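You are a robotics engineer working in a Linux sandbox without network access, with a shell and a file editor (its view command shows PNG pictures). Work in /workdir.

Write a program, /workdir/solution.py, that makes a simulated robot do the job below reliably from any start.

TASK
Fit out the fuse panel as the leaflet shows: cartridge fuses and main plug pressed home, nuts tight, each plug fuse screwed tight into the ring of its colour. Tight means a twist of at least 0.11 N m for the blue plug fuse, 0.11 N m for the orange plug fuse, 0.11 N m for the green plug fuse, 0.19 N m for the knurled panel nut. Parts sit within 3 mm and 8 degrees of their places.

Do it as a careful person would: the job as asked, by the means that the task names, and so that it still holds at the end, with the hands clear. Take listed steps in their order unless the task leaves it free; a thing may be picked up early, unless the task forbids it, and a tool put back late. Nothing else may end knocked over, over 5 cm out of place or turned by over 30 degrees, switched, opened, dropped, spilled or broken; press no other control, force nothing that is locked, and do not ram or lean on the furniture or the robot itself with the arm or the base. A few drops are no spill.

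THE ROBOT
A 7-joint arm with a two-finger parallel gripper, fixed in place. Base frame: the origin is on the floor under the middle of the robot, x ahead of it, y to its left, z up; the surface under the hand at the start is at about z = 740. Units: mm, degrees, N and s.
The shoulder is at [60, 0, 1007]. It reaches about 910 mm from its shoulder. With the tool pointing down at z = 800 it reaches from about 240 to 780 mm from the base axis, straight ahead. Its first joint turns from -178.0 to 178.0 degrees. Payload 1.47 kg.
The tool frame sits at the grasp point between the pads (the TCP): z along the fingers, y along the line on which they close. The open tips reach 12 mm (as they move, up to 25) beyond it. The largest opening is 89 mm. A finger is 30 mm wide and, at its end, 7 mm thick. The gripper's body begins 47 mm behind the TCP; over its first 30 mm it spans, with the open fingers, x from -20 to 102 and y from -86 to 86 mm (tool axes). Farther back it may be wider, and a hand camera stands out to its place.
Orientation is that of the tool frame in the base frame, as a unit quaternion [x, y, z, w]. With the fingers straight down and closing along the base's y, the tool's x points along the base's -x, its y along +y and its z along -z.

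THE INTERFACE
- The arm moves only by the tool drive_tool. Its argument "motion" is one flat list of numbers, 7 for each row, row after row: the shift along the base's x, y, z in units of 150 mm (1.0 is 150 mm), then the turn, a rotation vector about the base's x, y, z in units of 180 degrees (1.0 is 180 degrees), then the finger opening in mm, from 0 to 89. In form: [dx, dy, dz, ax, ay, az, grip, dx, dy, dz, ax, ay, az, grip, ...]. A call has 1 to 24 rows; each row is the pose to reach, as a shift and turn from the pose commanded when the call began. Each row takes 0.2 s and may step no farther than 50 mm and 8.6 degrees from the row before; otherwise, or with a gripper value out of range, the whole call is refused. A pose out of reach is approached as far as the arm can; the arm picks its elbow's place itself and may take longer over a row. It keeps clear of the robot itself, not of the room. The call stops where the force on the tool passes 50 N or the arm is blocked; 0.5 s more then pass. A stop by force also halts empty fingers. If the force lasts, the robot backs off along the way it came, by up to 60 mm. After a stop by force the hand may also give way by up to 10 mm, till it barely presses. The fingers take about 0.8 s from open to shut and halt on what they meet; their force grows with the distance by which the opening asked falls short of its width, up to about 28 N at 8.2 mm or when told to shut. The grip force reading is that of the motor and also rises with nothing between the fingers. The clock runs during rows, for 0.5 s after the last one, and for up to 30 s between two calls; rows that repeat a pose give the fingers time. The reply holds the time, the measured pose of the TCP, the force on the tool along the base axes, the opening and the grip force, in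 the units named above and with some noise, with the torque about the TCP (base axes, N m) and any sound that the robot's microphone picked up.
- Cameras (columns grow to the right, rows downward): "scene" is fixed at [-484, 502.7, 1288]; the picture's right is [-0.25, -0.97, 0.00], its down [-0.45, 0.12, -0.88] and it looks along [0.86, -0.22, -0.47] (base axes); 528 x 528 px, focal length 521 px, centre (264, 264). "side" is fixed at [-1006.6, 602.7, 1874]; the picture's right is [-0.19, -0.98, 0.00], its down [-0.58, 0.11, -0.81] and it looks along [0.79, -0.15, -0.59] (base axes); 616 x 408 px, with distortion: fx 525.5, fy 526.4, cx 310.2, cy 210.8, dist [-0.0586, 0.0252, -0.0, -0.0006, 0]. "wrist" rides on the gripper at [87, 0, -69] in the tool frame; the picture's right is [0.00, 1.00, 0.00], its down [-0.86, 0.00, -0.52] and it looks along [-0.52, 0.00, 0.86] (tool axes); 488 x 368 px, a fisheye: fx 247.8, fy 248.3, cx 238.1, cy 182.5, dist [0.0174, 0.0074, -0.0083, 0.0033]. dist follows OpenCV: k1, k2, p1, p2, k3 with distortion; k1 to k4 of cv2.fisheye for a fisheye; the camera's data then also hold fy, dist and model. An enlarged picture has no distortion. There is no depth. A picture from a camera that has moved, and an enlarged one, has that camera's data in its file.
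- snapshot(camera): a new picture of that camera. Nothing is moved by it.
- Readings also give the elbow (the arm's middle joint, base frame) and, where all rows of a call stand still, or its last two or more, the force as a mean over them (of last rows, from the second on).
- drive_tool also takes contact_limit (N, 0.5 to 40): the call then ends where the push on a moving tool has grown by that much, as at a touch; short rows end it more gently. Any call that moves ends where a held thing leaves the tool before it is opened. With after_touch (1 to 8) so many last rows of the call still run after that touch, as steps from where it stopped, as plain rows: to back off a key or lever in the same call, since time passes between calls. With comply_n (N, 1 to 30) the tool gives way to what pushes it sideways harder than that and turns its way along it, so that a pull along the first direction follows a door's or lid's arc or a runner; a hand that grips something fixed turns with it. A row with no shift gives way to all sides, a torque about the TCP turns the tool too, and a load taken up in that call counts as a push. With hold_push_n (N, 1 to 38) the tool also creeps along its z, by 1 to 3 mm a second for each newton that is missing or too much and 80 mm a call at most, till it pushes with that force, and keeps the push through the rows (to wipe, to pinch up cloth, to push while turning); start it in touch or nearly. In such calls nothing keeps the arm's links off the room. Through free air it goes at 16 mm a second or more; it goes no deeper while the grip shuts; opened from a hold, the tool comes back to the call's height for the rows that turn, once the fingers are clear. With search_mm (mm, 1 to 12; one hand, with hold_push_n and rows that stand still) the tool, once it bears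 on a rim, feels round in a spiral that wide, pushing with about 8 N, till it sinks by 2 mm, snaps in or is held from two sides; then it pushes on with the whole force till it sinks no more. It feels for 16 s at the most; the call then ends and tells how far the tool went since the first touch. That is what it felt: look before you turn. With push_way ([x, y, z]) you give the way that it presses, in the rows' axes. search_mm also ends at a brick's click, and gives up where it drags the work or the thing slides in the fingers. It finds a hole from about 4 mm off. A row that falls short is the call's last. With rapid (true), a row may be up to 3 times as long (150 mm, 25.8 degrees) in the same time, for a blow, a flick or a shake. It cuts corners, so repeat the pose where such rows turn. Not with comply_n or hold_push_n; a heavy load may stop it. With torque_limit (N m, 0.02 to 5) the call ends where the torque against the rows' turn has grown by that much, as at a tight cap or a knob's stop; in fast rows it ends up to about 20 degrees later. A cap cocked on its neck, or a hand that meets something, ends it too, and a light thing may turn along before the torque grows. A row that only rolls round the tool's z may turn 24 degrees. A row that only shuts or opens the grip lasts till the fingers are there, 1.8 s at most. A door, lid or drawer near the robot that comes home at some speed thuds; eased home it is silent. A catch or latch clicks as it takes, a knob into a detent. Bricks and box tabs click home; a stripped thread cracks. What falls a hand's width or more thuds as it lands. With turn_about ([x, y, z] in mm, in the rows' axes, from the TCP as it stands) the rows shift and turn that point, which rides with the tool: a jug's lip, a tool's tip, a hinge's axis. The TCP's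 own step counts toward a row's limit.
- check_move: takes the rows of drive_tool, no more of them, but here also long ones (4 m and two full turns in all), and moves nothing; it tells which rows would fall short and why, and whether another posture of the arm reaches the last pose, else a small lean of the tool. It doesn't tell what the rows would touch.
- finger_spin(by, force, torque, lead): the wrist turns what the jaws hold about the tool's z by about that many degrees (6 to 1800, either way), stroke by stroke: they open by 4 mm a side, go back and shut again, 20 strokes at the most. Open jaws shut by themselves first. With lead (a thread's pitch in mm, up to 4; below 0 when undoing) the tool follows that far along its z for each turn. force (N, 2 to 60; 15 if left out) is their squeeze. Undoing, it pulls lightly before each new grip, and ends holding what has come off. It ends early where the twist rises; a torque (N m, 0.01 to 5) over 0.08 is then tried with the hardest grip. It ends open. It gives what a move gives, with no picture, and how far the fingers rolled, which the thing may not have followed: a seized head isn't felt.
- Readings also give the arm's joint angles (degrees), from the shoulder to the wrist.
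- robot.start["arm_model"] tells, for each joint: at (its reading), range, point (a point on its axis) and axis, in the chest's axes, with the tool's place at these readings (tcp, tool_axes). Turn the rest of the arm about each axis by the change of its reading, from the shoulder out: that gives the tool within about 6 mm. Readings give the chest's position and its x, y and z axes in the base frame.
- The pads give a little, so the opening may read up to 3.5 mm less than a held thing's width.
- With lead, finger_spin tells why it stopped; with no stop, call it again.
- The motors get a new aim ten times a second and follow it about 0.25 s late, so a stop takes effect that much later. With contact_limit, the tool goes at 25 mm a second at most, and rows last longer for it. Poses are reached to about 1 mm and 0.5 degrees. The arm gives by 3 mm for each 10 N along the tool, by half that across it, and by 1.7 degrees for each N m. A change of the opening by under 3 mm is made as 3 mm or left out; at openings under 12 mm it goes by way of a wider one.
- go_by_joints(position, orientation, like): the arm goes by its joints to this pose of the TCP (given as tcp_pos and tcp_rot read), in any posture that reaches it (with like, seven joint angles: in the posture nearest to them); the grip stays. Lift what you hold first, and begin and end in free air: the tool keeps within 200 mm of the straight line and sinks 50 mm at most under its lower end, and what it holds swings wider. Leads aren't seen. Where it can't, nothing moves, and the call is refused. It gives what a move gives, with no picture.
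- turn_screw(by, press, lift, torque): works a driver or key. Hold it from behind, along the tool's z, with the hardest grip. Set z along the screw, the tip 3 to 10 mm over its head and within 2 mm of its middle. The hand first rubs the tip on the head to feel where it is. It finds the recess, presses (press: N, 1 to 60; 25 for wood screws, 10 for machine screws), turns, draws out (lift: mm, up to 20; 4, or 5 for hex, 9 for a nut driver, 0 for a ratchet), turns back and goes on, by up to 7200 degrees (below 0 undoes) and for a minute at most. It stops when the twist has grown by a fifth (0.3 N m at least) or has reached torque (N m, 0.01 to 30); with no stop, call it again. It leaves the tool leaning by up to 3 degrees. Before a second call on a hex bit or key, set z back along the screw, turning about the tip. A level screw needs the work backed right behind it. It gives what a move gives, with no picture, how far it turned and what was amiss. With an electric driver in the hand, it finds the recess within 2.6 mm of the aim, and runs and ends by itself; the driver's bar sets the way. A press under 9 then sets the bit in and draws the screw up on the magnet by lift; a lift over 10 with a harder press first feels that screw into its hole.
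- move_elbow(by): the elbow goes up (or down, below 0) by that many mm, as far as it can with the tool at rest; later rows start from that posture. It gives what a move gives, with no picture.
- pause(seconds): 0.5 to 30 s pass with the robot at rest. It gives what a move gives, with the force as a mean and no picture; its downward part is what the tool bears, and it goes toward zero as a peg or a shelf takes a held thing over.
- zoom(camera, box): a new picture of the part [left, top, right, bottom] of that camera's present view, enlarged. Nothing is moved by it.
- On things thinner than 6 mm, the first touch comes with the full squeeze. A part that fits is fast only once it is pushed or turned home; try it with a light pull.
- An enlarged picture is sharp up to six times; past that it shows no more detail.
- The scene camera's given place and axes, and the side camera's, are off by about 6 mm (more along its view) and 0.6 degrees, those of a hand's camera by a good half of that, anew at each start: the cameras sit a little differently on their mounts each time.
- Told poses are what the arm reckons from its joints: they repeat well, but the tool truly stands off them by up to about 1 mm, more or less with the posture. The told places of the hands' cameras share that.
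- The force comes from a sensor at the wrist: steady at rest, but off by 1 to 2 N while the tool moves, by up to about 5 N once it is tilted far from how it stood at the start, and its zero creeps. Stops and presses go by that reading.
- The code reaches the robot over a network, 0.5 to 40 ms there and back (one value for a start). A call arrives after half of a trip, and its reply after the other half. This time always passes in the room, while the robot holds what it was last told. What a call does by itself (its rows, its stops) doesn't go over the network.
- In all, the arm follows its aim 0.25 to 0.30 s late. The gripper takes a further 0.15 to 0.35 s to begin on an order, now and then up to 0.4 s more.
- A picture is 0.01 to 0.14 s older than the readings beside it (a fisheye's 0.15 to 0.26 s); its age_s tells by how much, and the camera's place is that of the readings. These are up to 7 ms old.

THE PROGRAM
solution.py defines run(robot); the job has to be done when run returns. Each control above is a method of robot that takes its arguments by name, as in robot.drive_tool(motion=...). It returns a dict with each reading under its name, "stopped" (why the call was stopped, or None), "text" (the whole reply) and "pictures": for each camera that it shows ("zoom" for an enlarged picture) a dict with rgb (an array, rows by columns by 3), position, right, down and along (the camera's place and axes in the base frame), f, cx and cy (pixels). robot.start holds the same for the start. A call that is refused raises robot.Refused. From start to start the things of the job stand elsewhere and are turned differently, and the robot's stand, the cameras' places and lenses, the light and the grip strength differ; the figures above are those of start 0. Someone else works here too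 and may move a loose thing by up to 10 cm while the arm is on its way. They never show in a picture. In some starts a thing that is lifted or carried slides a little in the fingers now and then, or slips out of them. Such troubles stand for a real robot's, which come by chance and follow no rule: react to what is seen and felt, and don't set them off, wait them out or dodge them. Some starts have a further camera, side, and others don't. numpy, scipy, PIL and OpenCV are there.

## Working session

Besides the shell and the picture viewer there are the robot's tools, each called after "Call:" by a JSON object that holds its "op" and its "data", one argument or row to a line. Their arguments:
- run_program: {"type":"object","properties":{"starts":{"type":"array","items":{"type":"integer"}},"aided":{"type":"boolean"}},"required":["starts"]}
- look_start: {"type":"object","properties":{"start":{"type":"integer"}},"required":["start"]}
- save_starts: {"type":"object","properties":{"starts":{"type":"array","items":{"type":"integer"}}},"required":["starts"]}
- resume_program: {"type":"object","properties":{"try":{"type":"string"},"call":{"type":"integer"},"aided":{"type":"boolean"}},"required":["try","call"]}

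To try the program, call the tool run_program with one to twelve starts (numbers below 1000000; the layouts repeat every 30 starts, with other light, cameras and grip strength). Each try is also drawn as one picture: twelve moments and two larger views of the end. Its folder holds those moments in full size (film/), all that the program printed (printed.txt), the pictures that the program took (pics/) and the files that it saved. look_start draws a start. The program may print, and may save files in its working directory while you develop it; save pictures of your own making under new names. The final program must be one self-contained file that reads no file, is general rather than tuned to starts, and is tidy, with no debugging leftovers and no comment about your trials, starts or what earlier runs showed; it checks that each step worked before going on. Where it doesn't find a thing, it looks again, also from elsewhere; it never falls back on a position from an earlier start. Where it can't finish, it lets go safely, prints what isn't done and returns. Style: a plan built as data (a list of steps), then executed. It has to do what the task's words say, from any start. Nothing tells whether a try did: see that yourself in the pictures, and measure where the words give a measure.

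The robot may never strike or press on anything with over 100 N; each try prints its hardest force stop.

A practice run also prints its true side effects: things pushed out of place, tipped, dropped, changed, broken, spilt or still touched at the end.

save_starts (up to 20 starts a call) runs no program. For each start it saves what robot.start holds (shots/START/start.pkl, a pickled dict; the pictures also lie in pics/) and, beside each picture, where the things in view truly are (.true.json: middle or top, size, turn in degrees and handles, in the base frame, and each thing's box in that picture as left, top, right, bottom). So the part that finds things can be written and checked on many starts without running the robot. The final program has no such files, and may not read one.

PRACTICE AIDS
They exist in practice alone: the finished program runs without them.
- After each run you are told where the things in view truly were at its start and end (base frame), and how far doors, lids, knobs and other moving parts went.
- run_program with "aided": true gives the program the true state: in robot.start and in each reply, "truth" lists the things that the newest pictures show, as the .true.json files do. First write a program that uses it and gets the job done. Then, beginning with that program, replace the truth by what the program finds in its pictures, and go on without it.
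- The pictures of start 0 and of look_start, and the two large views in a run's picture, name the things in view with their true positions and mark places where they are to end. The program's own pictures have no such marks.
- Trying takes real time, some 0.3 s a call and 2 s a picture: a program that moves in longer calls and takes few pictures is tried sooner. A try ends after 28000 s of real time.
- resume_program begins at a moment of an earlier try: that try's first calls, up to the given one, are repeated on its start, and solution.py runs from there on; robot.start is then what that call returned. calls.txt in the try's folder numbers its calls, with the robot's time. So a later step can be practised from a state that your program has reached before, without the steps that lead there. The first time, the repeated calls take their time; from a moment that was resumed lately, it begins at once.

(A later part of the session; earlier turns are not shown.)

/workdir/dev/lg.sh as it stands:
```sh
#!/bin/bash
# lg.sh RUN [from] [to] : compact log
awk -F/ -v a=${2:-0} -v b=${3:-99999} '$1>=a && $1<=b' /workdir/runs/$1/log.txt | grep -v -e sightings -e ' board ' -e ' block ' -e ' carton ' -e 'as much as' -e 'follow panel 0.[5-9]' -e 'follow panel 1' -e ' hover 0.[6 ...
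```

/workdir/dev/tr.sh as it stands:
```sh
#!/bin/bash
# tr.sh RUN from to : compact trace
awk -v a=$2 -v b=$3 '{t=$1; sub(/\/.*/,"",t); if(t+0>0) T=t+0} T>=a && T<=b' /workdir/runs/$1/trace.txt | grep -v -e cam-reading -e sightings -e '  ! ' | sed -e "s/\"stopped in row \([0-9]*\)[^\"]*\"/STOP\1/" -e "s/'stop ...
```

View /workdir/pics/t.png

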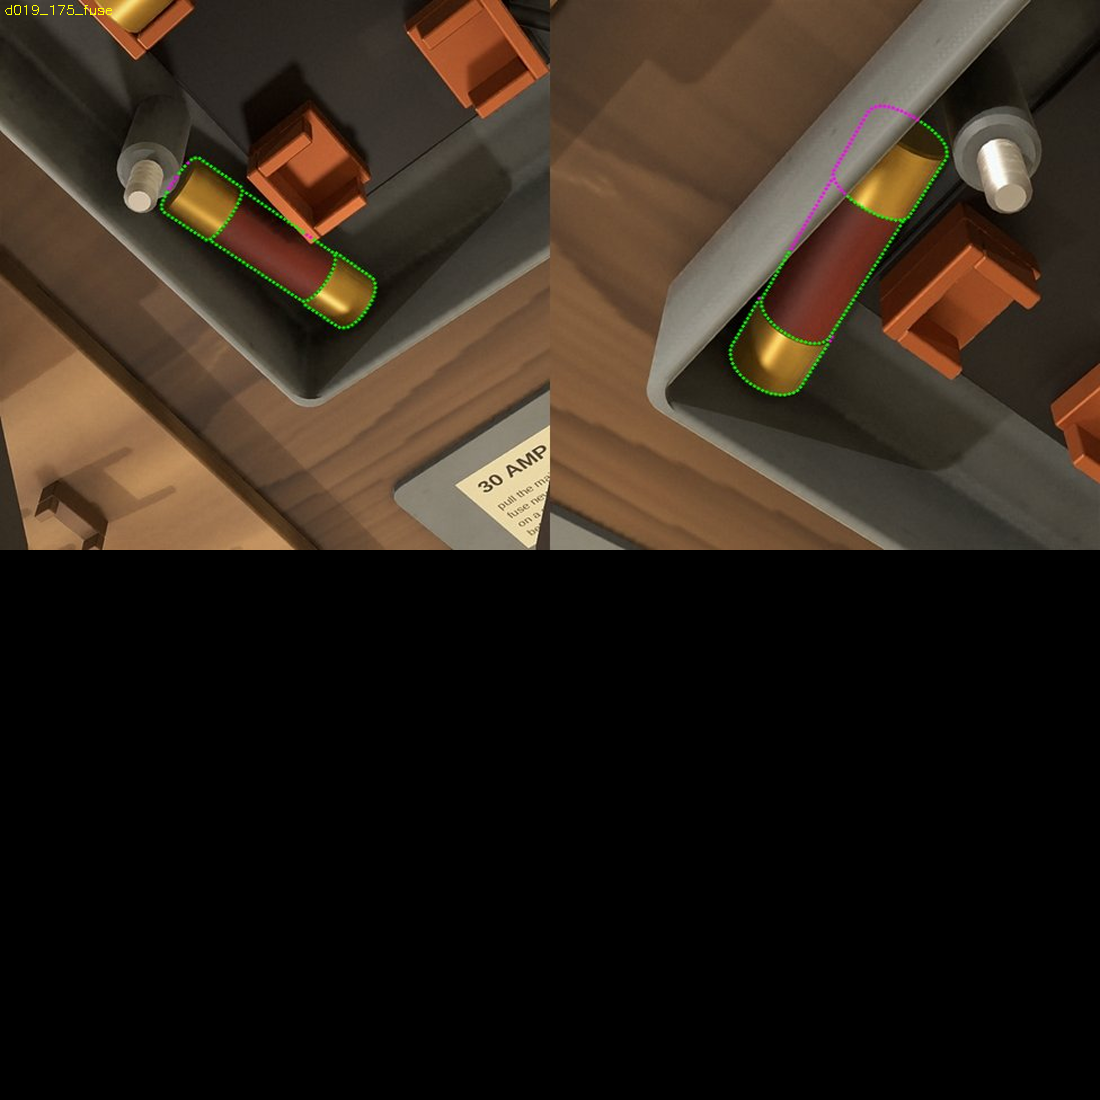

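```bash
cd /workdir; bash dev/lg.sh 013_start6 0 99999 150 | grep -v -e 'examine' -e ' ring '
```

```text
0 ===== cartridge fuse 1 0
0 cover roughly 0.42 [425. 155. 743.] 126.00
18 search panel 0.58 [541.74 281.84 770.]
22 ! ['out of reach, approached as far as the arm can: row 1']
26 ! ['out of reach, approached as far as the arm can: row 1']
28 unwind [70.7, -21.5, -38.1, 133.2, -14.9, 64.6, -30.7]
33 ! ['out of reach, approached as far as the arm can: row 1']
39 search panel 0.57 [538.91 281.69 770.]
41 ! ['out of reach, approached as far as the arm can: row 1']
56 calibrated 0.81 [-4.53 4.61 7.93 -0.05 0.31 0.12] [532.81 279.85 739.78] -44.82
56 cover 0.45 0.82 [8.9 -169.6 1.33 -0.35 -0.18 173.87]
71 grip cost -2.25 onward -3.97 width 13.70 gap 16 pitch 90.00 posture [413.67 -76.74 0.14 0.14]
88 in hand cartridge fuse 0.97 [0.59 0.76 -0.6 0. -0.16 -0.26] held [0.71 0.76 21.97] at [-97.9 26.3 56.9] tilt 89.8 err [-1.7 1.1 -0.4] t8
93 felt (0, 0) height 5.69 side [0.45 1.13] [0.05 0.13] [0.2 0.1 -0.3]
105 ! ['heard: snap']
108 pressed 15 height -0.79 snaps 1
117 inspect 0.78 at [-96.5 25.7 22.6] tilt 90.1 err [-1.5 0.6 -0.6] t11
117 sits 0.46 -0.30 0.29
117 ===== cartridge fuse 2 0
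124 grip cost -2.52 onward -4.02 width 13.70 gap 16 pitch 90.00 posture [367.88 104.47 0.34 0.33]
144 in hand cartridge fuse 0.97 [0.73 0.25 -0.58 0. -0.83 -0.21] held [0.78 0.25 22.06] at [-96.6 -26.7 57.] tilt 90.8 err [-1.6 0.6 -0.3] t10
150 felt (0, 0) height 5.51 side [0.3 -0.05] [0.3 0.45] [0.6 0.6 -0.7]
162 ! ['heard: snap']
164 pressed 15 height -0.79 snaps 1
173 inspect 0.81 at [-96.7 -26.2 22.8] tilt 89.9 err [-1.3 0.9 -0.4] t4
173 sits 0.07 -0.15 0.11
173 ===== cover 0
180 grip cost 18.28 onward 0.00 width 10.00 gap 16 pitch 0.00 posture [315.28 163.83 0.03 0.03]
202 in hand cover 0.94 [1.3 0.53 -0.19 -0.24 0.12 -0.55] held [1.03 4.08 29.4] at [0. 1.5 70.5] tilt 0.1 err [-1.2 0.5 -0.4] t0
208 felt (0, 0) height 0.00 side [-0.41 0.05] [-0.21 -0.05] [-0.2 -0.2 -3.4]
219 sits 0.83 0.02 0.10
219 ===== nut 1 0
221 ! ['out of reach, approached as far as the arm can: row 1']
228 grip cost -4.91 onward -13.51 width 23.70 gap 16 pitch 0.00 posture [598.9 -54.96 2.47 2.02]
246 in hand nut 0.79 [-0.15 -0.37 -1.14 -0.67 1.99 0.] held [-0.69 -0.33 20.43] at [-136.2 -0.2 78.1] tilt 2.5 err [-0.6 -0.2 -0.1] t3
250 felt (0, 0) height 6.28 side [-0.25 0.4] [-0.35 0.4] [0.1 0. -0.2]
259 stroke 284.00 left 5.95 z 810.20 [-1. 3.2 -3.8] twist 0.03 23.70 27.90 None
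346 ! ['STOP
346 stroke 79.02 left 0.70 z 806.80 [-0.5 1.8 -0.2] twist -0.07 23.10 27.90 STOP
   tw 0.11 0.12 0.13 0.17 0.24 0.19 0.21 0.24 0.24 0.22 0.20 0.16 0.11 0.09 0.01 0.09 0.21 0.27 0.25 0.23 0.21 0.15 0.15 0.13 0.06 0.04 0.15 0.21 0.30
392 inspect 0.76 at [-136.8 -0.5 44.1] tilt 4.6 err [-1.2 -0.1 -0.1] t0
392 sits 0.66 -0.26 4.42
392 ===== nut 2 0
399 grip cost -9.67 onward -13.24 width 23.70 gap 16 pitch 0.00 posture [418.94 -55.56 3.28 2.13]
402 ! ['out of reach, approached as far as the arm can: row 1']
413 ! ['out of reach, approached as far as the arm can: row 1']
418 in hand nut 0.88 [-0.52 0.24 -0.41 -0.36 3.19 -0.01] held [-0.38 0.26 21.68] at [136.9 0.7 77.8] tilt 3.0 err [-0.9 1. -0.4] t3
423 felt (0, 0) height 6.48 side [-0.56 -0.68] [0.34 -0.38] [0. 0.8 -0.7]
431 stroke 295.36 left 5.37 z 810.60 [1.1 -1.5 -0.9] twist -0.03 24.00 27.40 None
522 ! ['STOP
522 stroke 50.21 left 0.21 z 806.30 [-0.1 0.7 -0.6] twist -0.06 23.70 27.90 STOP
   tw 0.08 0.11 0.11 0.18 0.21 0.17 0.22 0.27 0.25 0.22 0.22 0.17 0.03 0.10 0.05 0.14 0.21 0.26 0.25 0.23 0.17 0.18 0.14 0.13 0.09 0.09 0.19 0.22 0.27
567 inspect 0.76 at [137.1 -0.3 44.1] tilt 4.2 err [-1.1 1.1 -0.2] t0
567 sits 0.34 0.86 4.20
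567 ===== plug fuse 1 0
577 grip cost -10.21 onward -13.71 width 32.90 gap 16 pitch 0.00 posture [505.3 -118.94 0.19 0.09]
580 ! ['out of reach, approached as far as the arm can: row 1']
597 in hand blue plug fuse 0.87 [-0.09 0.25 0.24 -0.26 -0. 0.] held [-0.09 0.3 29.98] at [35.5 32. 78.2] tilt 0.3 err [-0.5 0.6 -1.] t0
604 felt (0, 0) height 5.17 side [-0.6 0.82] [-0. 0.12] [-0.2 1.2 -0.6]
612 stroke 301.04 left 1.53 z 805.80 [-1. 2.5 -3.8] twist 0.01 32.40 28.10 None
628 ! ['STOP
628 stroke 227.90 left -0.75 z 804.30 [-0.8 0.5 -0.4] twist -0.13 32.10 28.10 STOP
639 >> plug fuse 1: the part is no longer between the fingers
639 ===== plug fuse 1 1
658 ! ['out of reach, approached as far as the arm can: row 1']
660 follow panel 0.13 [-0.73 -0.38 -1.67 0.05 -0. 0.8]
660 search panel 0.45 [532.79 254.18 769.78]
666 ! ['out of reach, approached as far as the arm can: row 1']
674 inspect 0.56 at [35.6 31.6 34.9] tilt 1.8 err [-0.5 -0. -0.3] t0
674 sits 0.64 0.53 1.92
691 ! ['STOP
691 stroke 0.69 left 0.52 z 806.50 [0.4 -0.5 -0.3] twist -0.13 32.70 27.60 STOP
   tw 0.19 0.59
707 ! ['out of reach, approached as far as the arm can: row 1']
714 inspect 0.74 at [35.3 32.7 35.] tilt 0.3 err [-0.7 0.7 -0.2] t0
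714 sits 0.67 0.53 0.45
714 ===== plug fuse 2 0
722 grip cost 14.30 onward -9.95 width 32.90 gap 16 pitch 10.00 posture [602.23 -132.93 8.9 6.9]
746 in hand orange plug fuse 0.79 [-0.05 0.1 -0.68 -0.49 -0.76 0.09] held [2.09 0.21 29.39] at [89.9 32.2 78.9] tilt 0.9 err [-1.5 0.5 -0.3] t1
753 felt (0, 0) height 5.37 side [-0.06 0.18] [0.34 0.08] [-0.4 0.1 -0.2]
771 stroke 319.46 left 1.78 z 805.70 [1.1 0.8 -2.7] twist -0.02 32.70 27.70 None
787 ! ['STOP
787 stroke 178.00 left -0.28 z 804.40 [-1.1 2.6 -0.4] twist -0.12 32.70 27.70 STOP
   tw 0.15 0.14 0.18 0.21
810 inspect 0.65 at [90.2 32.6 34.8] tilt 0.4 err [-1. 0.7 -0.4] t0
810 sits 0.61 0.37 0.57
810 ===== plug fuse 3 0
818 grip cost -12.06 onward -12.92 width 32.90 gap 16 pitch 0.00 posture [591.46 27.8 0.34 0.11]
839 in hand green plug fuse 0.87 [-0.69 0.42 0.17 0.23 0.05 0.] held [-1.13 0.37 30.47] at [35.8 -32.2 77.7] tilt 0.3 err [-0.8 0.2 -0.5] t0
845 felt (0, 0) height 5.31 side [0.47 -0.33] [0.27 -0.03] [-0.4 1. -0.6]
854 stroke 291.56 left 2.13 z 806.90 [-0.3 0.6 -0.8] twist 0.01 32.70 27.80 None
870 ! ['STOP
870 stroke 172.91 left -0.23 z 805.20 [-1. 0.6 -0.2] twist -0.15 32.70 27.70 STOP
   tw 0.17 0.18 0.17
893 inspect 0.71 at [35.3 -31.7 34.6] tilt 0.5 err [-0.7 0.3 -0.6] t0
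893 sits 0.47 0.12 0.54
893 ===== plug fuse 4 0
902 grip cost -12.98 onward -13.45 width 32.90 gap 16 pitch 0.00 posture [397.26 11.18 0.27 0.16]
921 in hand blue plug fuse 0.86 [-0.6 0.26 0.11 -0.12 -0.02 0.] held [-0.1 0.28 30.48] at [90.3 -31.3 77.7] tilt 0.1 err [-0.7 0.6 -0.5] t0
927 felt (0, 0) height 5.27 side [0.1 -0.22] [0.3 -0.02] [0.1 0.4 -0.2]
936 stroke 293.63 left 2.11 z 807.10 [-0.2 -0.5 -0.5] twist -0.01 32.40 27.80 None
952 ! ['STOP
952 stroke 178.78 left -0.29 z 804.30 [1.1 -0.7 -0.6] twist -0.16 32.10 27.50 STOP
   tw 0.17 0.19 0.18
972 ! ['out of reach, approached as far as the arm can: row 1']
976 inspect 0.66 at [90.3 -31.6 35.] tilt 0.6 err [-0.1 1.3 -0.2] t0
976 sits 0.47 0.29 0.61
976 ===== main plug 0
987 grip cost 441.01 onward 312.10 width 42.60 gap 16 pitch 130.00 posture [508.27 -34.68 24.09 17.17]
995 ! ['out of reach, approached as far as the arm can: row 1']
1009 rest 125 55.17
1014 in hand main plug 0.68 [-0.2 -0.26 1.94 0.11 0.07 0.28] held [-6.12 -0.3 22.68] at [-10.2 -131. 45.1] tilt 124.9 err [-1.3 0.4 -1.1] t126
1014 rest 125 43.12
1015 ! ['out of reach, approached as far as the arm can: row 1']
1019 set down at [-9.5 -150.1 17.3] tilt 124.9 err [-13.6 -14.2 -28.9] t126
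1025 ! ['out of reach, approached as far as the arm can: row 1']
1031 ! ['out of reach, approached as far as the arm can: row 1']
1034 grip cost 244.13 onward 171.00 width 42.60 gap 16 pitch 80.00 posture [494.03 -137.96 43.65 22.89]
1042 ! ['out of reach, approached as far as the arm can: row 1']
1056 rest 38 30.89
1060 in hand main plug 0.80 [-1.04 0.35 0.66 -0.16 0.6 0.02] held [-3.08 0.36 19.93] at [-8.1 -130.1 46.8] tilt 38.3 err [-0.2 -0.3 -1.4] t40
1060 rest 38 28.61
1061 ! ['out of reach, approached as far as the arm can: row 1']
1065 set down at [-10.2 -129.1 18.4] tilt 37.9 err [-1. 1.8 -29.8] t40
1071 ! ['out of reach, approached as far as the arm can: row 1']
1077 ! ['out of reach, approached as far as the arm can: row 1']
1080 grip cost 41.20 onward 0.00 width 42.60 gap 16 pitch 0.00 posture [427.35 -111.8 36.7 32.97]
1088 ! ['out of reach, approached as far as the arm can: row 1']
1102 ! ['out of reach, approached as far as the arm can: row 1']
1105 in hand main plug 0.54 [-0.08 0.38 0.03 -0.72 -0.97 0.64] held [-0.01 0.38 17.92] at [-44.8 0.4 82.7] tilt 0.9 err [-0.4 -0.1 -1.5] t1
1105 in hand main plug 0.53 [-0.01 0.38 -0.11 -0.81 -1.4 0.56] held [0.06 0.38 17.78] at [-44.8 0.4 82.8] tilt 1.3 err [-0.5 -0.1 -1.4] t1
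1110 felt (0, 0) height 10.75 side [0.51 -0.27] [0.71 -0.37] [1.8 0.7 -0.4]
1130 ! ['heard: snap']
1134 pressed 22 height -0.79 snaps 1
1138 ! ['out of reach, approached as far as the arm can: row 1']
1141 ! ['out of reach, approached as far as the arm can: row 1']
1144 inspect 0.72 at [-45. 0.6 43.3] tilt 0.9 err [-1. -0.2 -1.9] t0
1144 sits 0.53 -1.04 1.04
1149 ! ['out of reach, approached as far as the arm can: row 1']
```

```bash
cd /workdir; bash dev/tr.sh 013_start6 604 645 | cut -c1-170;  bash dev/tr.sh 013_start6 676 706 | cut -c1-170
```

```text
604/864 felt (0 0) height 5.17 side [-0.6 0.82] [-0. 0.12] [-0.2 1.2 -0.6]
 608.3 20 {t: 0.1} p [580.1 277.3 807.5] lag [0.23 0.61 0.21] F [-3.0 -0.5 -0.1] Mz 0.01 w 32.4 q [45 36 -20 97 16 50 12] 
 612.5 18 {t: 0.1} p [580. 277.2 805.8] lag [0.11 0.25 0.49] F [-1.0 2.5 -3.8] Mz 0.01 w 32.4 q [66 44 -47 96 38 56 141] 
612/884 stroke 301.04 left 1.53 z 805.80 [-1. 2.5 -3.8] twist 0.01 32.40 28.10 None
 613.7 1 p [580.8 276.2 806.4] lag [-0.69 1.25 -0.11] F [-0.1 0.8 -0.7] Mz 0.01 w 39.9 q [66 44 -47 96 38 56 141] 
 614.5 1 p [580.2 277.1 806.2] lag [-0.2 0.6 0.56] F [-0.3 0.7 -0.8] Mz 0.01 w 39.9 q [66 44 -47 96 38 56 141] 
 616.6 7 p [580.1 276.8 806.7] lag [-0.1 0.9 0.06] F [0.0 0.7 -0.5] Mz 0.01 w 39.9 q [44 35 -18 98 14 49 -6] 
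 618.5 6 p [580.9 276.5 807.] lag [-0.9 1.2 -0.24] F [-0.2 0.5 -0.8] Mz 0.01 w 39.9 q [21 34 8 98 -6 48 -132] 
 619.3 1 p [580.8 276.5 806.9] lag [-0.8 1.2 -0.14] F [-0.4 0.7 -0.6] Mz 0.0 w 39.9 q [21 34 8 98 -6 48 -132] 
 620.5 1 p [580.7 275.1 807.2] lag [-0.7 2.6 -0.44] F [-1.5 -2.5 0.6] Mz 0.03 w 32.4 q [21 34 8 98 -6 48 -132] 
 625.8 23 {t: 0.1} p [576.6 275.4 805.2] lag [3.41 2.3 -0.04] F [-7.8 -3.5 3.2] Mz 0.02 w 32.1 q [47 36 -22 98 17 50 14] 
 628.5 20 {t: 0.1} p [577.7 277.2 804.3] lag [2.32 0.5 -0.54] F [-0.8 0.5 -0.4] Mz -0.13 w 32.1 q [57 39 -35 97 28 53 75] ['stopped in row 11: the torque grew by the amou
628/918 stroke 227.90 left -0.75 z 804.30 [-0.8 0.5 -0.4] twist -0.13 32.10 28.10 stopped in row 11: the torque grew by the amount asked; the commanded pose is now the me
 629.7 1 p [577.7 277.2 804.4] lag [0. 0. -0.1] F [0.0 0.8 -0.3] Mz 0.01 w 39.9 q [57 39 -35 97 27 53 75] 
 631.7 7 p [576. 289.1 807.6] lag [1.7 -11.9 -3.3] F [1.7 15.2 -0.8] Mz -1.07 w 38.7 q [31 34 -2 98 2 49 -75] 
 632.9 3 p [579.6 277.5 807.4] lag [-1.9 -0.3 -3.1] F [0.0 0.5 2.6] Mz -0.01 w 41.7 q [19 34 11 98 -7 49 -144] 
 633.6 1 p [579.6 277.9 807.4] lag [-1.9 -0.7 -3.1] F [-0.2 0.2 3.3] Mz -0.01 w 41.7 q [19 34 11 98 -8 49 -144] 
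 634.4 1 p [579.6 277.9 807.5] lag [-1.9 -0.7 -3.2] F [0.0 0.1 3.2] Mz -0.01 w 41.7 q [19 34 11 98 -8 49 -144] 
 635.2 1 p [579.6 277.9 807.5] lag [-1.9 -0.7 -3.2] F [-0.1 0.3 3.2] Mz -0.01 w 41.7 q [19 34 11 98 -8 49 -144] 
 636.0 1 p [579.6 277.9 807.5] lag [-1.9 -0.7 -3.2] F [-0.3 0.2 3.2] Mz -0.01 w 41.7 q [19 34 11 98 -8 49 -144] 
 636.7 1 p [579.6 277.9 807.5] lag [-1.9 -0.7 -3.2] F [-0.1 0.1 3.3] Mz -0.01 w 41.7 q [19 34 11 98 -8 49 -144] 
 637.5 1 p [579.6 277.9 807.5] lag [-1.9 -0.7 -3.2] F [-0.1 -0.1 3.2] Mz -0.01 w 41.7 q [19 34 11 98 -8 49 -144] 
 639.1 1 p [578.8 279.6 808.7] lag [-1.1 -2.4 -4.4] F [0.1 1.8 4.8] Mz -0.01 w 0.0 q [19 34 11 98 -8 49 -143] 
639/941 >> plug fuse 1: the part is no longer between the fingers
639/941 ===== plug fuse 1 1
 640.1 2 p [578.8 279.6 808.7] lag [-1.1 -2.4 -4.4] F [0.1 1.8 4.9] Mz 0.0 w 0.0 q [19 34 11 98 -8 49 -143] 
 641.9 1 p [578.5 280.6 809.5] lag [-0.8 -3.4 -5.2] F [-0.4 2.8 1.1] Mz 0.0 w 7.5 q [19 34 11 98 -8 49 -143] 
 644.3 2 {c: 12} p [577.6 278.3 852.1] lag [0.03 0.17 -0.6] F [-0.1 0.5 -0.7] Mz -0.01 w 8.1 q [18 30 12 97 -7 54 -144] 
 680.8 22 p [573.1 247.4 853.4] lag [-0.49 -0.09 -0.99] F [-0.1 0.4 -0.8] Mz 0.0 w 39.9 q [-5 27 35 108 -21 46 -58] 
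 684.8 13 p [578.7 254.9 841.4] lag [-0.39 -0.22 -0.63] F [-0.4 0.8 -0.3] Mz 0.01 w 39.9 q [-13 38 48 99 -32 58 -136] 
 685.9 2 {c: 5} p [577.3 255.1 827.4] lag [0.62 -0.63 -0.27] F [-0.1 0.8 -0.7] Mz 0.0 w 39.9 q [-12 39 47 99 -34 56 -135] 
 687.5 5 {c: 4} p [578.3 254.1 812.7] lag [0.63 -0.05 -0.2] F [-0.2 0.4 -0.4] Mz 0.01 w 39.9 q [-12 41 46 100 -35 55 -135] 
 689.0 5 {c: 4} p [578.1 255.1 805.9] lag [0.84 -0.47 -0.33] F [-0.2 1.1 -0.5] Mz 0.0 w 39.9 q [-11 41 45 100 -35 54 -134] 
 690.4 1 p [578.3 254.4 806.4] lag [0.64 0.23 -0.83] F [-0.5 -1.4 -0.1] Mz 0.01 w 32.7 q [-11 41 45 100 -35 54 -134] 
 691.3 23 {t: 0.1} p [578.6 254.3 806.5] lag [0.34 0.33 -2.51] F [0.4 -0.5 -0.3] Mz -0.13 w 32.7 q [-11 41 45 100 -35 54 -134] ['stopped in row 2: the torque grew by the 
691/1003 stroke 0.69 left 0.52 z 806.50 [0.4 -0.5 -0.3] twist -0.13 32.70 27.60 stopped in row 2: the torque grew by the amount asked; the commanded pose is now the measu
 692.5 1 p [578.4 254.7 806.3] lag [0.2 -0.4 0.2] F [-0.1 0.6 -0.6] Mz 0.0 w 39.6 q [-11 41 45 100 -35 54 -134] 
 693.4 2 p [578.4 255.1 806.8] lag [0.2 -0.8 -0.3] F [-0.3 0.7 -0.6] Mz 0.0 w 39.6 q [-15 44 50 100 -40 56 -161] 
 694.2 1 p [578.4 254.8 806.4] lag [0.2 -0.5 0.1] F [-0.2 0.7 -0.6] Mz 0.01 w 39.6 q [-14 44 50 99 -40 56 -161] 
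 695.0 1 p [578.4 254.8 806.4] lag [0.2 -0.5 0.1] F [-0.3 0.5 -0.5] Mz 0.01 w 39.6 q [-14 44 50 99 -40 56 -161] 
 695.8 1 p [578.4 254.8 806.4] lag [0.2 -0.5 0.1] F [-0.3 0.7 -0.6] Mz 0.01 w 39.6 q [-14 44 50 99 -40 56 -161] 
 696.5 1 p [578.4 254.8 806.4] lag [0.2 -0.5 0.1] F [-0.2 0.7 -0.3] Mz 0.01 w 39.6 q [-14 44 50 99 -40 56 -161] 
 697.3 1 p [578.4 254.8 806.4] lag [0.2 -0.5 0.1] F [-0.2 0.8 -0.2] Mz 0.0 w 39.6 q [-14 44 50 99 -40 56 -161] 
 698.1 1 p [578.4 254.8 806.4] lag [0.2 -0.5 0.1] F [-0.2 0.4 -0.5] Mz 0.0 w 39.6 q [-14 44 50 99 -40 56 -161] 
 699.5 1 p [578.6 254.6 806.7] lag [0. -0.3 -0.2] F [0.0 -0.1 0.1] Mz 0.0 w 32.7 q [-15 44 50 99 -40 56 -162] 
 700.2 1 p [578.3 254.4 806.6] lag [0.3 -0.1 -0.1] F [0.5 0.1 -0.3] Mz 0.2 w 32.7 q [-14 44 49 100 -39 56 -159] 
700/1012 twist 0.19 -158.80 [0.5 0.1 -0.3] 806.60
 701.0 1 p [578.4 254.5 806.6] lag [0.2 -0.2 -0.1] F [1.1 0.1 -0.8] Mz 0.6 w 32.7 q [-14 43 49 100 -39 56 -157] 
701/1013 twist 0.59 -156.90 [1.1 0.1 -0.8] 806.60
 702.2 1 p [578.4 254.5 806.5] lag [0.2 -0.2 0.] F [0.1 0.4 -0.8] Mz -0.01 w 39.6 q [-14 43 49 100 -39 55 -156] 
 704.5 2 {c: 12} p [577.9 254.4 850.1] lag [0.56 -0.07 0.4] F [-0.3 0.5 -0.9] Mz 0.01 w 39.6 q [-16 39 52 98 -35 60 -158] 
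 706.0 1 p [577.9 254.4 850.2] lag [0.56 -0.07 0.3] F [-0.2 0.6 -0.8] Mz 0.01 w 69.6 q [-16 39 52 98 -35 60 -158] 
```

```bash
cd /workdir && ls src dev && wc -l src/*.py && cat src/e_motion.py
```

```text
dev:
allmock.sh
build.py
c1.py
cal.pkl
data.py
dims.py
e1.py
e2.py
e3.py
e4.py
e5.py
e6.py
e7.py
ed.py
g1.py
g2.py
g3.py
g4.py
k1.py
k10.py
k11.py
k2.py
k3.py
k4.py
k5.py
k6.py
k7.py
k8.py
k9.py
lg.sh
mock.py
pr.sh
quiet.py
s1.py
s2.py
s3.py
s4.py
sol.py
t1.py
t2.py
t3.py
t4.py
tile.py
tr.sh
v1.py
v2.py
v3.py
v4.py
vlib.py
x1.npy
x2.npy
xlib.py

src:
a_geometry.py
b_shapes.py
c_vision.py
d_parts.py
e_motion.py
f_bench.py
g_handling.py
h_fitting.py
z_dev.py
   94 src/a_geometry.py
  157 src/b_shapes.py
  381 src/c_vision.py
  130 src/d_parts.py
  257 src/e_motion.py
  158 src/f_bench.py
  426 src/g_handling.py
  301 src/h_fitting.py
   83 src/z_dev.py
 1987 total


# ---------------------------------------------------------------- the arm

SHOULDER = np.array([60.0, 0.0, 1007.0])
LONGEST_STRETCH, MOST_ROLL, MOST_LEAN = 648.0, 170.0, 52.0
GIVE = np.array([0.22, 0.22, 0.55])  # mm for each newton


def outward(points):
    return unit((points - SHOULDER) * (1, 1, 0))


def posture(tools):
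    """How far the wrist is from the shoulder, the last joint's angle, and the tool's lean: in all and sideways."""
    at, x, z = tools[..., :3, 3], tools[..., :3, 0], tools[..., :3, 2]
    ahead = outward(at)
    across = unit(ahead - z * np.sum(ahead * z, axis=-1, keepdims=True))
    stretch = np.linalg.norm(at - 247 * z - 76 * across - SHOULDER, axis=-1)
    roll = np.degrees(np.arctan2(np.sum(np.cross(across, x) * z, axis=-1), np.sum(across * x, axis=-1)))
    return stretch, roll, angle(z, -UP), np.abs(angle(z, np.cross(UP, ahead)) - 90)


def strain(tools):
    """How awkward these poses are for the arm; infinite if they are beyond it."""
    stretch, roll, lean, sideways = posture(tools)
    cost = (0.2 * lean + sideways * (0.15 + ramp(stretch, 560, 640)) + 15 * ramp(np.abs(roll), 140, MOST_ROLL)
            + 30 * ramp(stretch, 590, LONGEST_STRETCH) ** 2 + 30 * ramp(stretch, 330, 220))
    able = (stretch < LONGEST_STRETCH) & (stretch > 210) & (lean < MOST_LEAN) & (np.abs(roll) + sideways < MOST_ROLL)
    return np.where(able, cost, np.inf)


def within_reach(tool):
    """The pose, drawn in toward the robot if the arm would be fully stretched."""
    while posture(tool)[0] > LONGEST_STRETCH - 4 and np.hypot(*(tool[:3, 3] - SHOULDER)[:2]) > 300:
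        tool = shift(*-outward(tool[:3, 3])) @ tool
    return tool


def stance(tool):
    """A pose as its place, its lean (a rotation vector) and its roll from the way the arm points."""
    lean = swing(-UP, tool[:3, 2])
    yaw = bearing(lean[:3, :3].T @ tool[:3, 0])
    return np.r_[tool[:3, 3], turn_between(np.eye(4), lean)[:2], wrap(bearing(outward(tool[:3, 3])) - yaw)]


def from_stance(values):
    at, lean, roll = values[:3], values[3:5], values[5]
    return shift(*at) @ spin(*lean) @ spin(z=bearing(outward(at)) - roll) @ DOWN


def glide(stances, stride=36.0):
    """Rows through these stances, with a short halt at each."""
    rows = []
    for start, end in zip(stances, stances[1:]):
        way = end - start
        swept = abs(wrap(bearing(outward(end[:3])) - bearing(outward(start[:3]))) - way[5])
        count = int(np.ceil(max(np.linalg.norm(way[:3]) / stride, np.hypot(swept, np.hypot(*way[3:5])) / 7.2)))
        if count:
            rows += [from_stance(start + way * min(1, row / count)) for row in range(1, count + 2)]
    return rows or [from_stance(stances[-1])]


def line(start, end, stride):
    """Rows straight from one pose to another."""
    way, turn = end[:3, 3] - start[:3, 3], turn_between(start, end)
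    count = max(1, int(np.ceil(max(np.linalg.norm(way) / stride, np.linalg.norm(turn) / 7))))
    return [shift(*way * row / count) @ turned(start, spin(*turn * row / count)) for row in range(1, count + 1)]


class Arm:
    """Drives the tool, and keeps the pose last asked for (aim) beside the one last read (pose)."""

    def __init__(self, robot):
        self.robot, self.opening, self.snaps = robot, min(89.0, robot.start['width']), 0
        self.note(robot.start)
        self.aim = self.pose

    def note(self, reply):
        self.reply = reply
        self.pose = frame(reply['tcp_pos'], Rotation.from_quat(reply['tcp_rot']).as_matrix())
        self.force, self.twist = np.array(reply['contact_force']), reply['moment'][2]
        self.width, self.joints = reply['width'], reply['joint angles']
        self.snaps += 'snap' in reply['text'].partition('heard:')[2].partition('\n')[0]

    @property
    def holding(self):
        return self.opening == 0 and self.width > 4

    @property
    def stance(self):
        """The stance of the aim, with the roll on the side where the last joint is."""
        values = stance(self.aim)
        values[5] = self.joints[6] + wrap(values[5] - self.joints[6])
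        return values

    def call(self, control, **arguments):
        try:
            return getattr(self.robot, control)(**arguments)
        except self.robot.Refused as refusal:
            raise Trouble(f'{control} was refused: {refusal}') from refusal

    def drive(self, poses, **limits):
        """Runs through the poses, in as many calls as it takes. False if it was stopped on the way."""
        poses = list(poses)
        while poses:
            rows, swept, last = [], 0.0, self.aim
            while poses and len(rows) < 24 and swept < 155:
                swept += np.linalg.norm(turn_between(last, poses[0]))
                last = poses.pop(0)
                rows.append([*(last[:3, 3] - self.aim[:3, 3]) / 150, *turn_between(self.aim, last) / 180, self.opening])
            self.note(self.call('drive_tool', motion=[float(value) for row in rows for value in row], **limits))
            trace(self, rows, last, limits)  #DEV
            if self.reply['stopped'] or 'out of reach' in self.reply['text']:
                self.aim = self.pose
                return False
            self.aim = last
        return True

    def rest(self, rows=2):
        self.drive([self.aim] * rows)

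    def fingers(self, opening):
        opening = float(np.clip(opening, 0, 89))
        if opening != self.opening:
            self.opening = opening
            self.rest(1)

    def reach(self, goal, stride=30.0, **limits):
        """Goes straight to a pose, making up for the little by which the arm now stands off its aim."""
        lag = np.clip(self.aim[:3, 3] - self.pose[:3, 3], -2, 2)
        aim = shift(*lag) @ turned(goal, spin(*np.clip(turn_between(self.pose, self.aim), -1, 1) * 0.5))
        return self.drive(line(self.aim, aim, stride), **limits)

    def bear(self, force, unloaded):
        """Pushes straight down, step by step, up to this force; then eases off where it is."""
        for _ in range(16):
            missing = (0, 0, force + 1) - (self.force - unloaded)
            if missing[2] < 1.5:
                break
            step = np.clip(-missing * GIVE, (-2, -2, -4.5), (2, 2, 0))
            if not self.drive(line(self.aim, shift(*step) @ self.aim, 3)):
                break
        reached = self.pose
        self.drive(line(self.aim, reached, 8))
        return reached

    def mean_twist(self, readings=5):
        twists = []
        for _ in range(readings):
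            self.rest(1)
            twists.append(self.twist)
        return np.mean(twists)

    @property
    def askew(self):
        """How far the first joint points past the wrist."""
        return abs(wrap(self.joints[0] - bearing(outward(carry(self.pose, (0, 0, -247))))))

    def raise_elbow(self):
        if self.askew > 25:
            self.note(self.call('move_elbow', by=300))
            self.aim = self.pose
            trace(self, [], self.aim, 'elbow')  #DEV

    def unwind(self):
        """Takes the plain posture, with the elbow over the line from shoulder to hand. For free air only."""
        like = [bearing(outward(self.aim[:3, 3])), 0, 0, 110, 0, 80, stance(self.aim)[5]]
        log('unwind', self.joints)  #DEV
        with suppress(Trouble):
            self.note(self.call('go_by_joints', position=self.aim[:3, 3].tolist(), like=[float(v) for v in like],
                                orientation=Rotation.from_matrix(self.aim[:3, :3]).as_quat().tolist()))
            self.aim = self.pose
            trace(self, [], self.aim, 'unwind')  #DEV


class Camera:
    """The camera on the hand."""

    def __init__(self, arm):
        self.arm = arm
        picture = arm.reply['pictures']['wrist']
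        self.eye, self.calibrated = Eye(picture), False
        self.first = self.view(picture)
        self.mount = inverse(arm.pose) @ self.first.told

    def view(self, picture):
        hand = [carry(self.arm.pose, solid) for solid in finger_solids(self.arm.width) + [PALM]]
        return View(picture, self.eye, hand)

    def snapshot(self):
        return self.view(self.arm.call('snapshot', camera='wrist')['pictures']['wrist'])

    def close_up(self, point, radius):
        """A picture of what lies within this radius of the point."""
        local = carry(inverse(self.arm.pose @ self.mount), point)
        half = max(30.0, self.first.focal[0] * radius / np.linalg.norm(local))
        if half > 170:
            return self.snapshot()
        size = np.array(self.first.size[::-1])
        middle = np.clip(self.first.project(carry(self.first.told, local), told=True), half, size - half)
        box = [int(round(edge)) for edge in (*middle - half, *middle + half)]
        return self.view(self.arm.call('zoom', camera='wrist', box=box)['pictures']['zoom'])

    def aimed_at(self, point, tool, distance):
        """The tool's pose, turned as given, in which the camera looks at the point from this far."""
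        camera = tool[:3, :3] @ self.mount[:3]
        return frame(point - distance * camera[:, 2] - camera[:, 3], tool[:3, :3])


class Terrain:
    """A map of how high things stand, to tell how much room the hand has."""

    STEP, CORNER, SIZE = 1.5, np.array([-720.0, -480.0]), (660, 860)

    def __init__(self, ground, solids, loose=()):
        self.to_map = np.diag([1 / self.STEP, 1 / self.STEP, 1, 1]) @ shift(*-self.CORNER) @ inverse(ground)
        firm = self.heights(solids)
        crowded = np.maximum(firm, self.heights(loose))
        self.tight, self.wide, self.close, self.easy = (
            cv2.dilate(heights, cv2.getStructuringElement(cv2.MORPH_ELLIPSE, (size, size)))
            for heights, size in ((firm, 3), (firm, 15), (crowded, 3), (crowded, 9)))

    def heights(self, solids):
        heights = np.zeros(self.SIZE, np.float32)
        for solid in sorted((carry(self.to_map, solid) for solid in solids), key=lambda solid: solid[:, 2].max()):
            outline = cv2.convexHull(np.round(solid[:, :2] * 16).astype(np.int32))
            cv2.fillConvexPoly(heights, outline, float(solid[:, 2].max()), shift=4)
        return heights

    def above(self, heights, poses, points):
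        """For each pose, how far the lowest of these points, carried by it, is above the map."""
        maps = (self.to_map @ np.reshape(poses, (-1, 4, 4))).astype(np.float32)
        x, y, z = np.moveaxis(maps[:, :3, :3] @ points.T.astype(np.float32) + maps[:, :3, 3:], 1, 0)
        rows, columns = (np.clip(v + 0.5, 0, size - 1).astype(int) for v, size in zip((y, x), self.SIZE))
        return (z - heights[rows, columns]).min(axis=1)

    def rest_height(self, point):
        """The height of what a loose part at this place lies on."""
        return min(point[2] - self.above(self.tight, shift(*point), np.zeros((1, 3)))[0], BENCH + COVER_TOP)

    def room(self, tools, opening, under_pads):
        pads, rest = hand_cloud(round(opening))
        return np.minimum(self.above(under_pads, tools, pads), self.above(self.wide, tools, rest) - 5)

    def crowding(self, tools, width, gap):
        """The cost of holding something this wide at these poses, and of coming and going with the gap open."""
        if not len(tools):
            return np.zeros(0)
        room = np.min([self.room(tools, width, self.tight),
                       *[self.room(tools @ shift(z=-back), width + gap, self.tight) for back in (0, 12, 30, 55)]], 0)
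        hand = np.vstack(hand_cloud(round(width + gap)))
        brushes = [self.above(heights, tools, hand) < 0.8 for heights in (self.easy, self.close)]
        return np.where(room > 0.8, 12 * ramp(room, 3.5, 0.8) + np.dot((15, 45), brushes), np.inf)


BARE_FLOOR = Terrain(np.eye(4), [])
```

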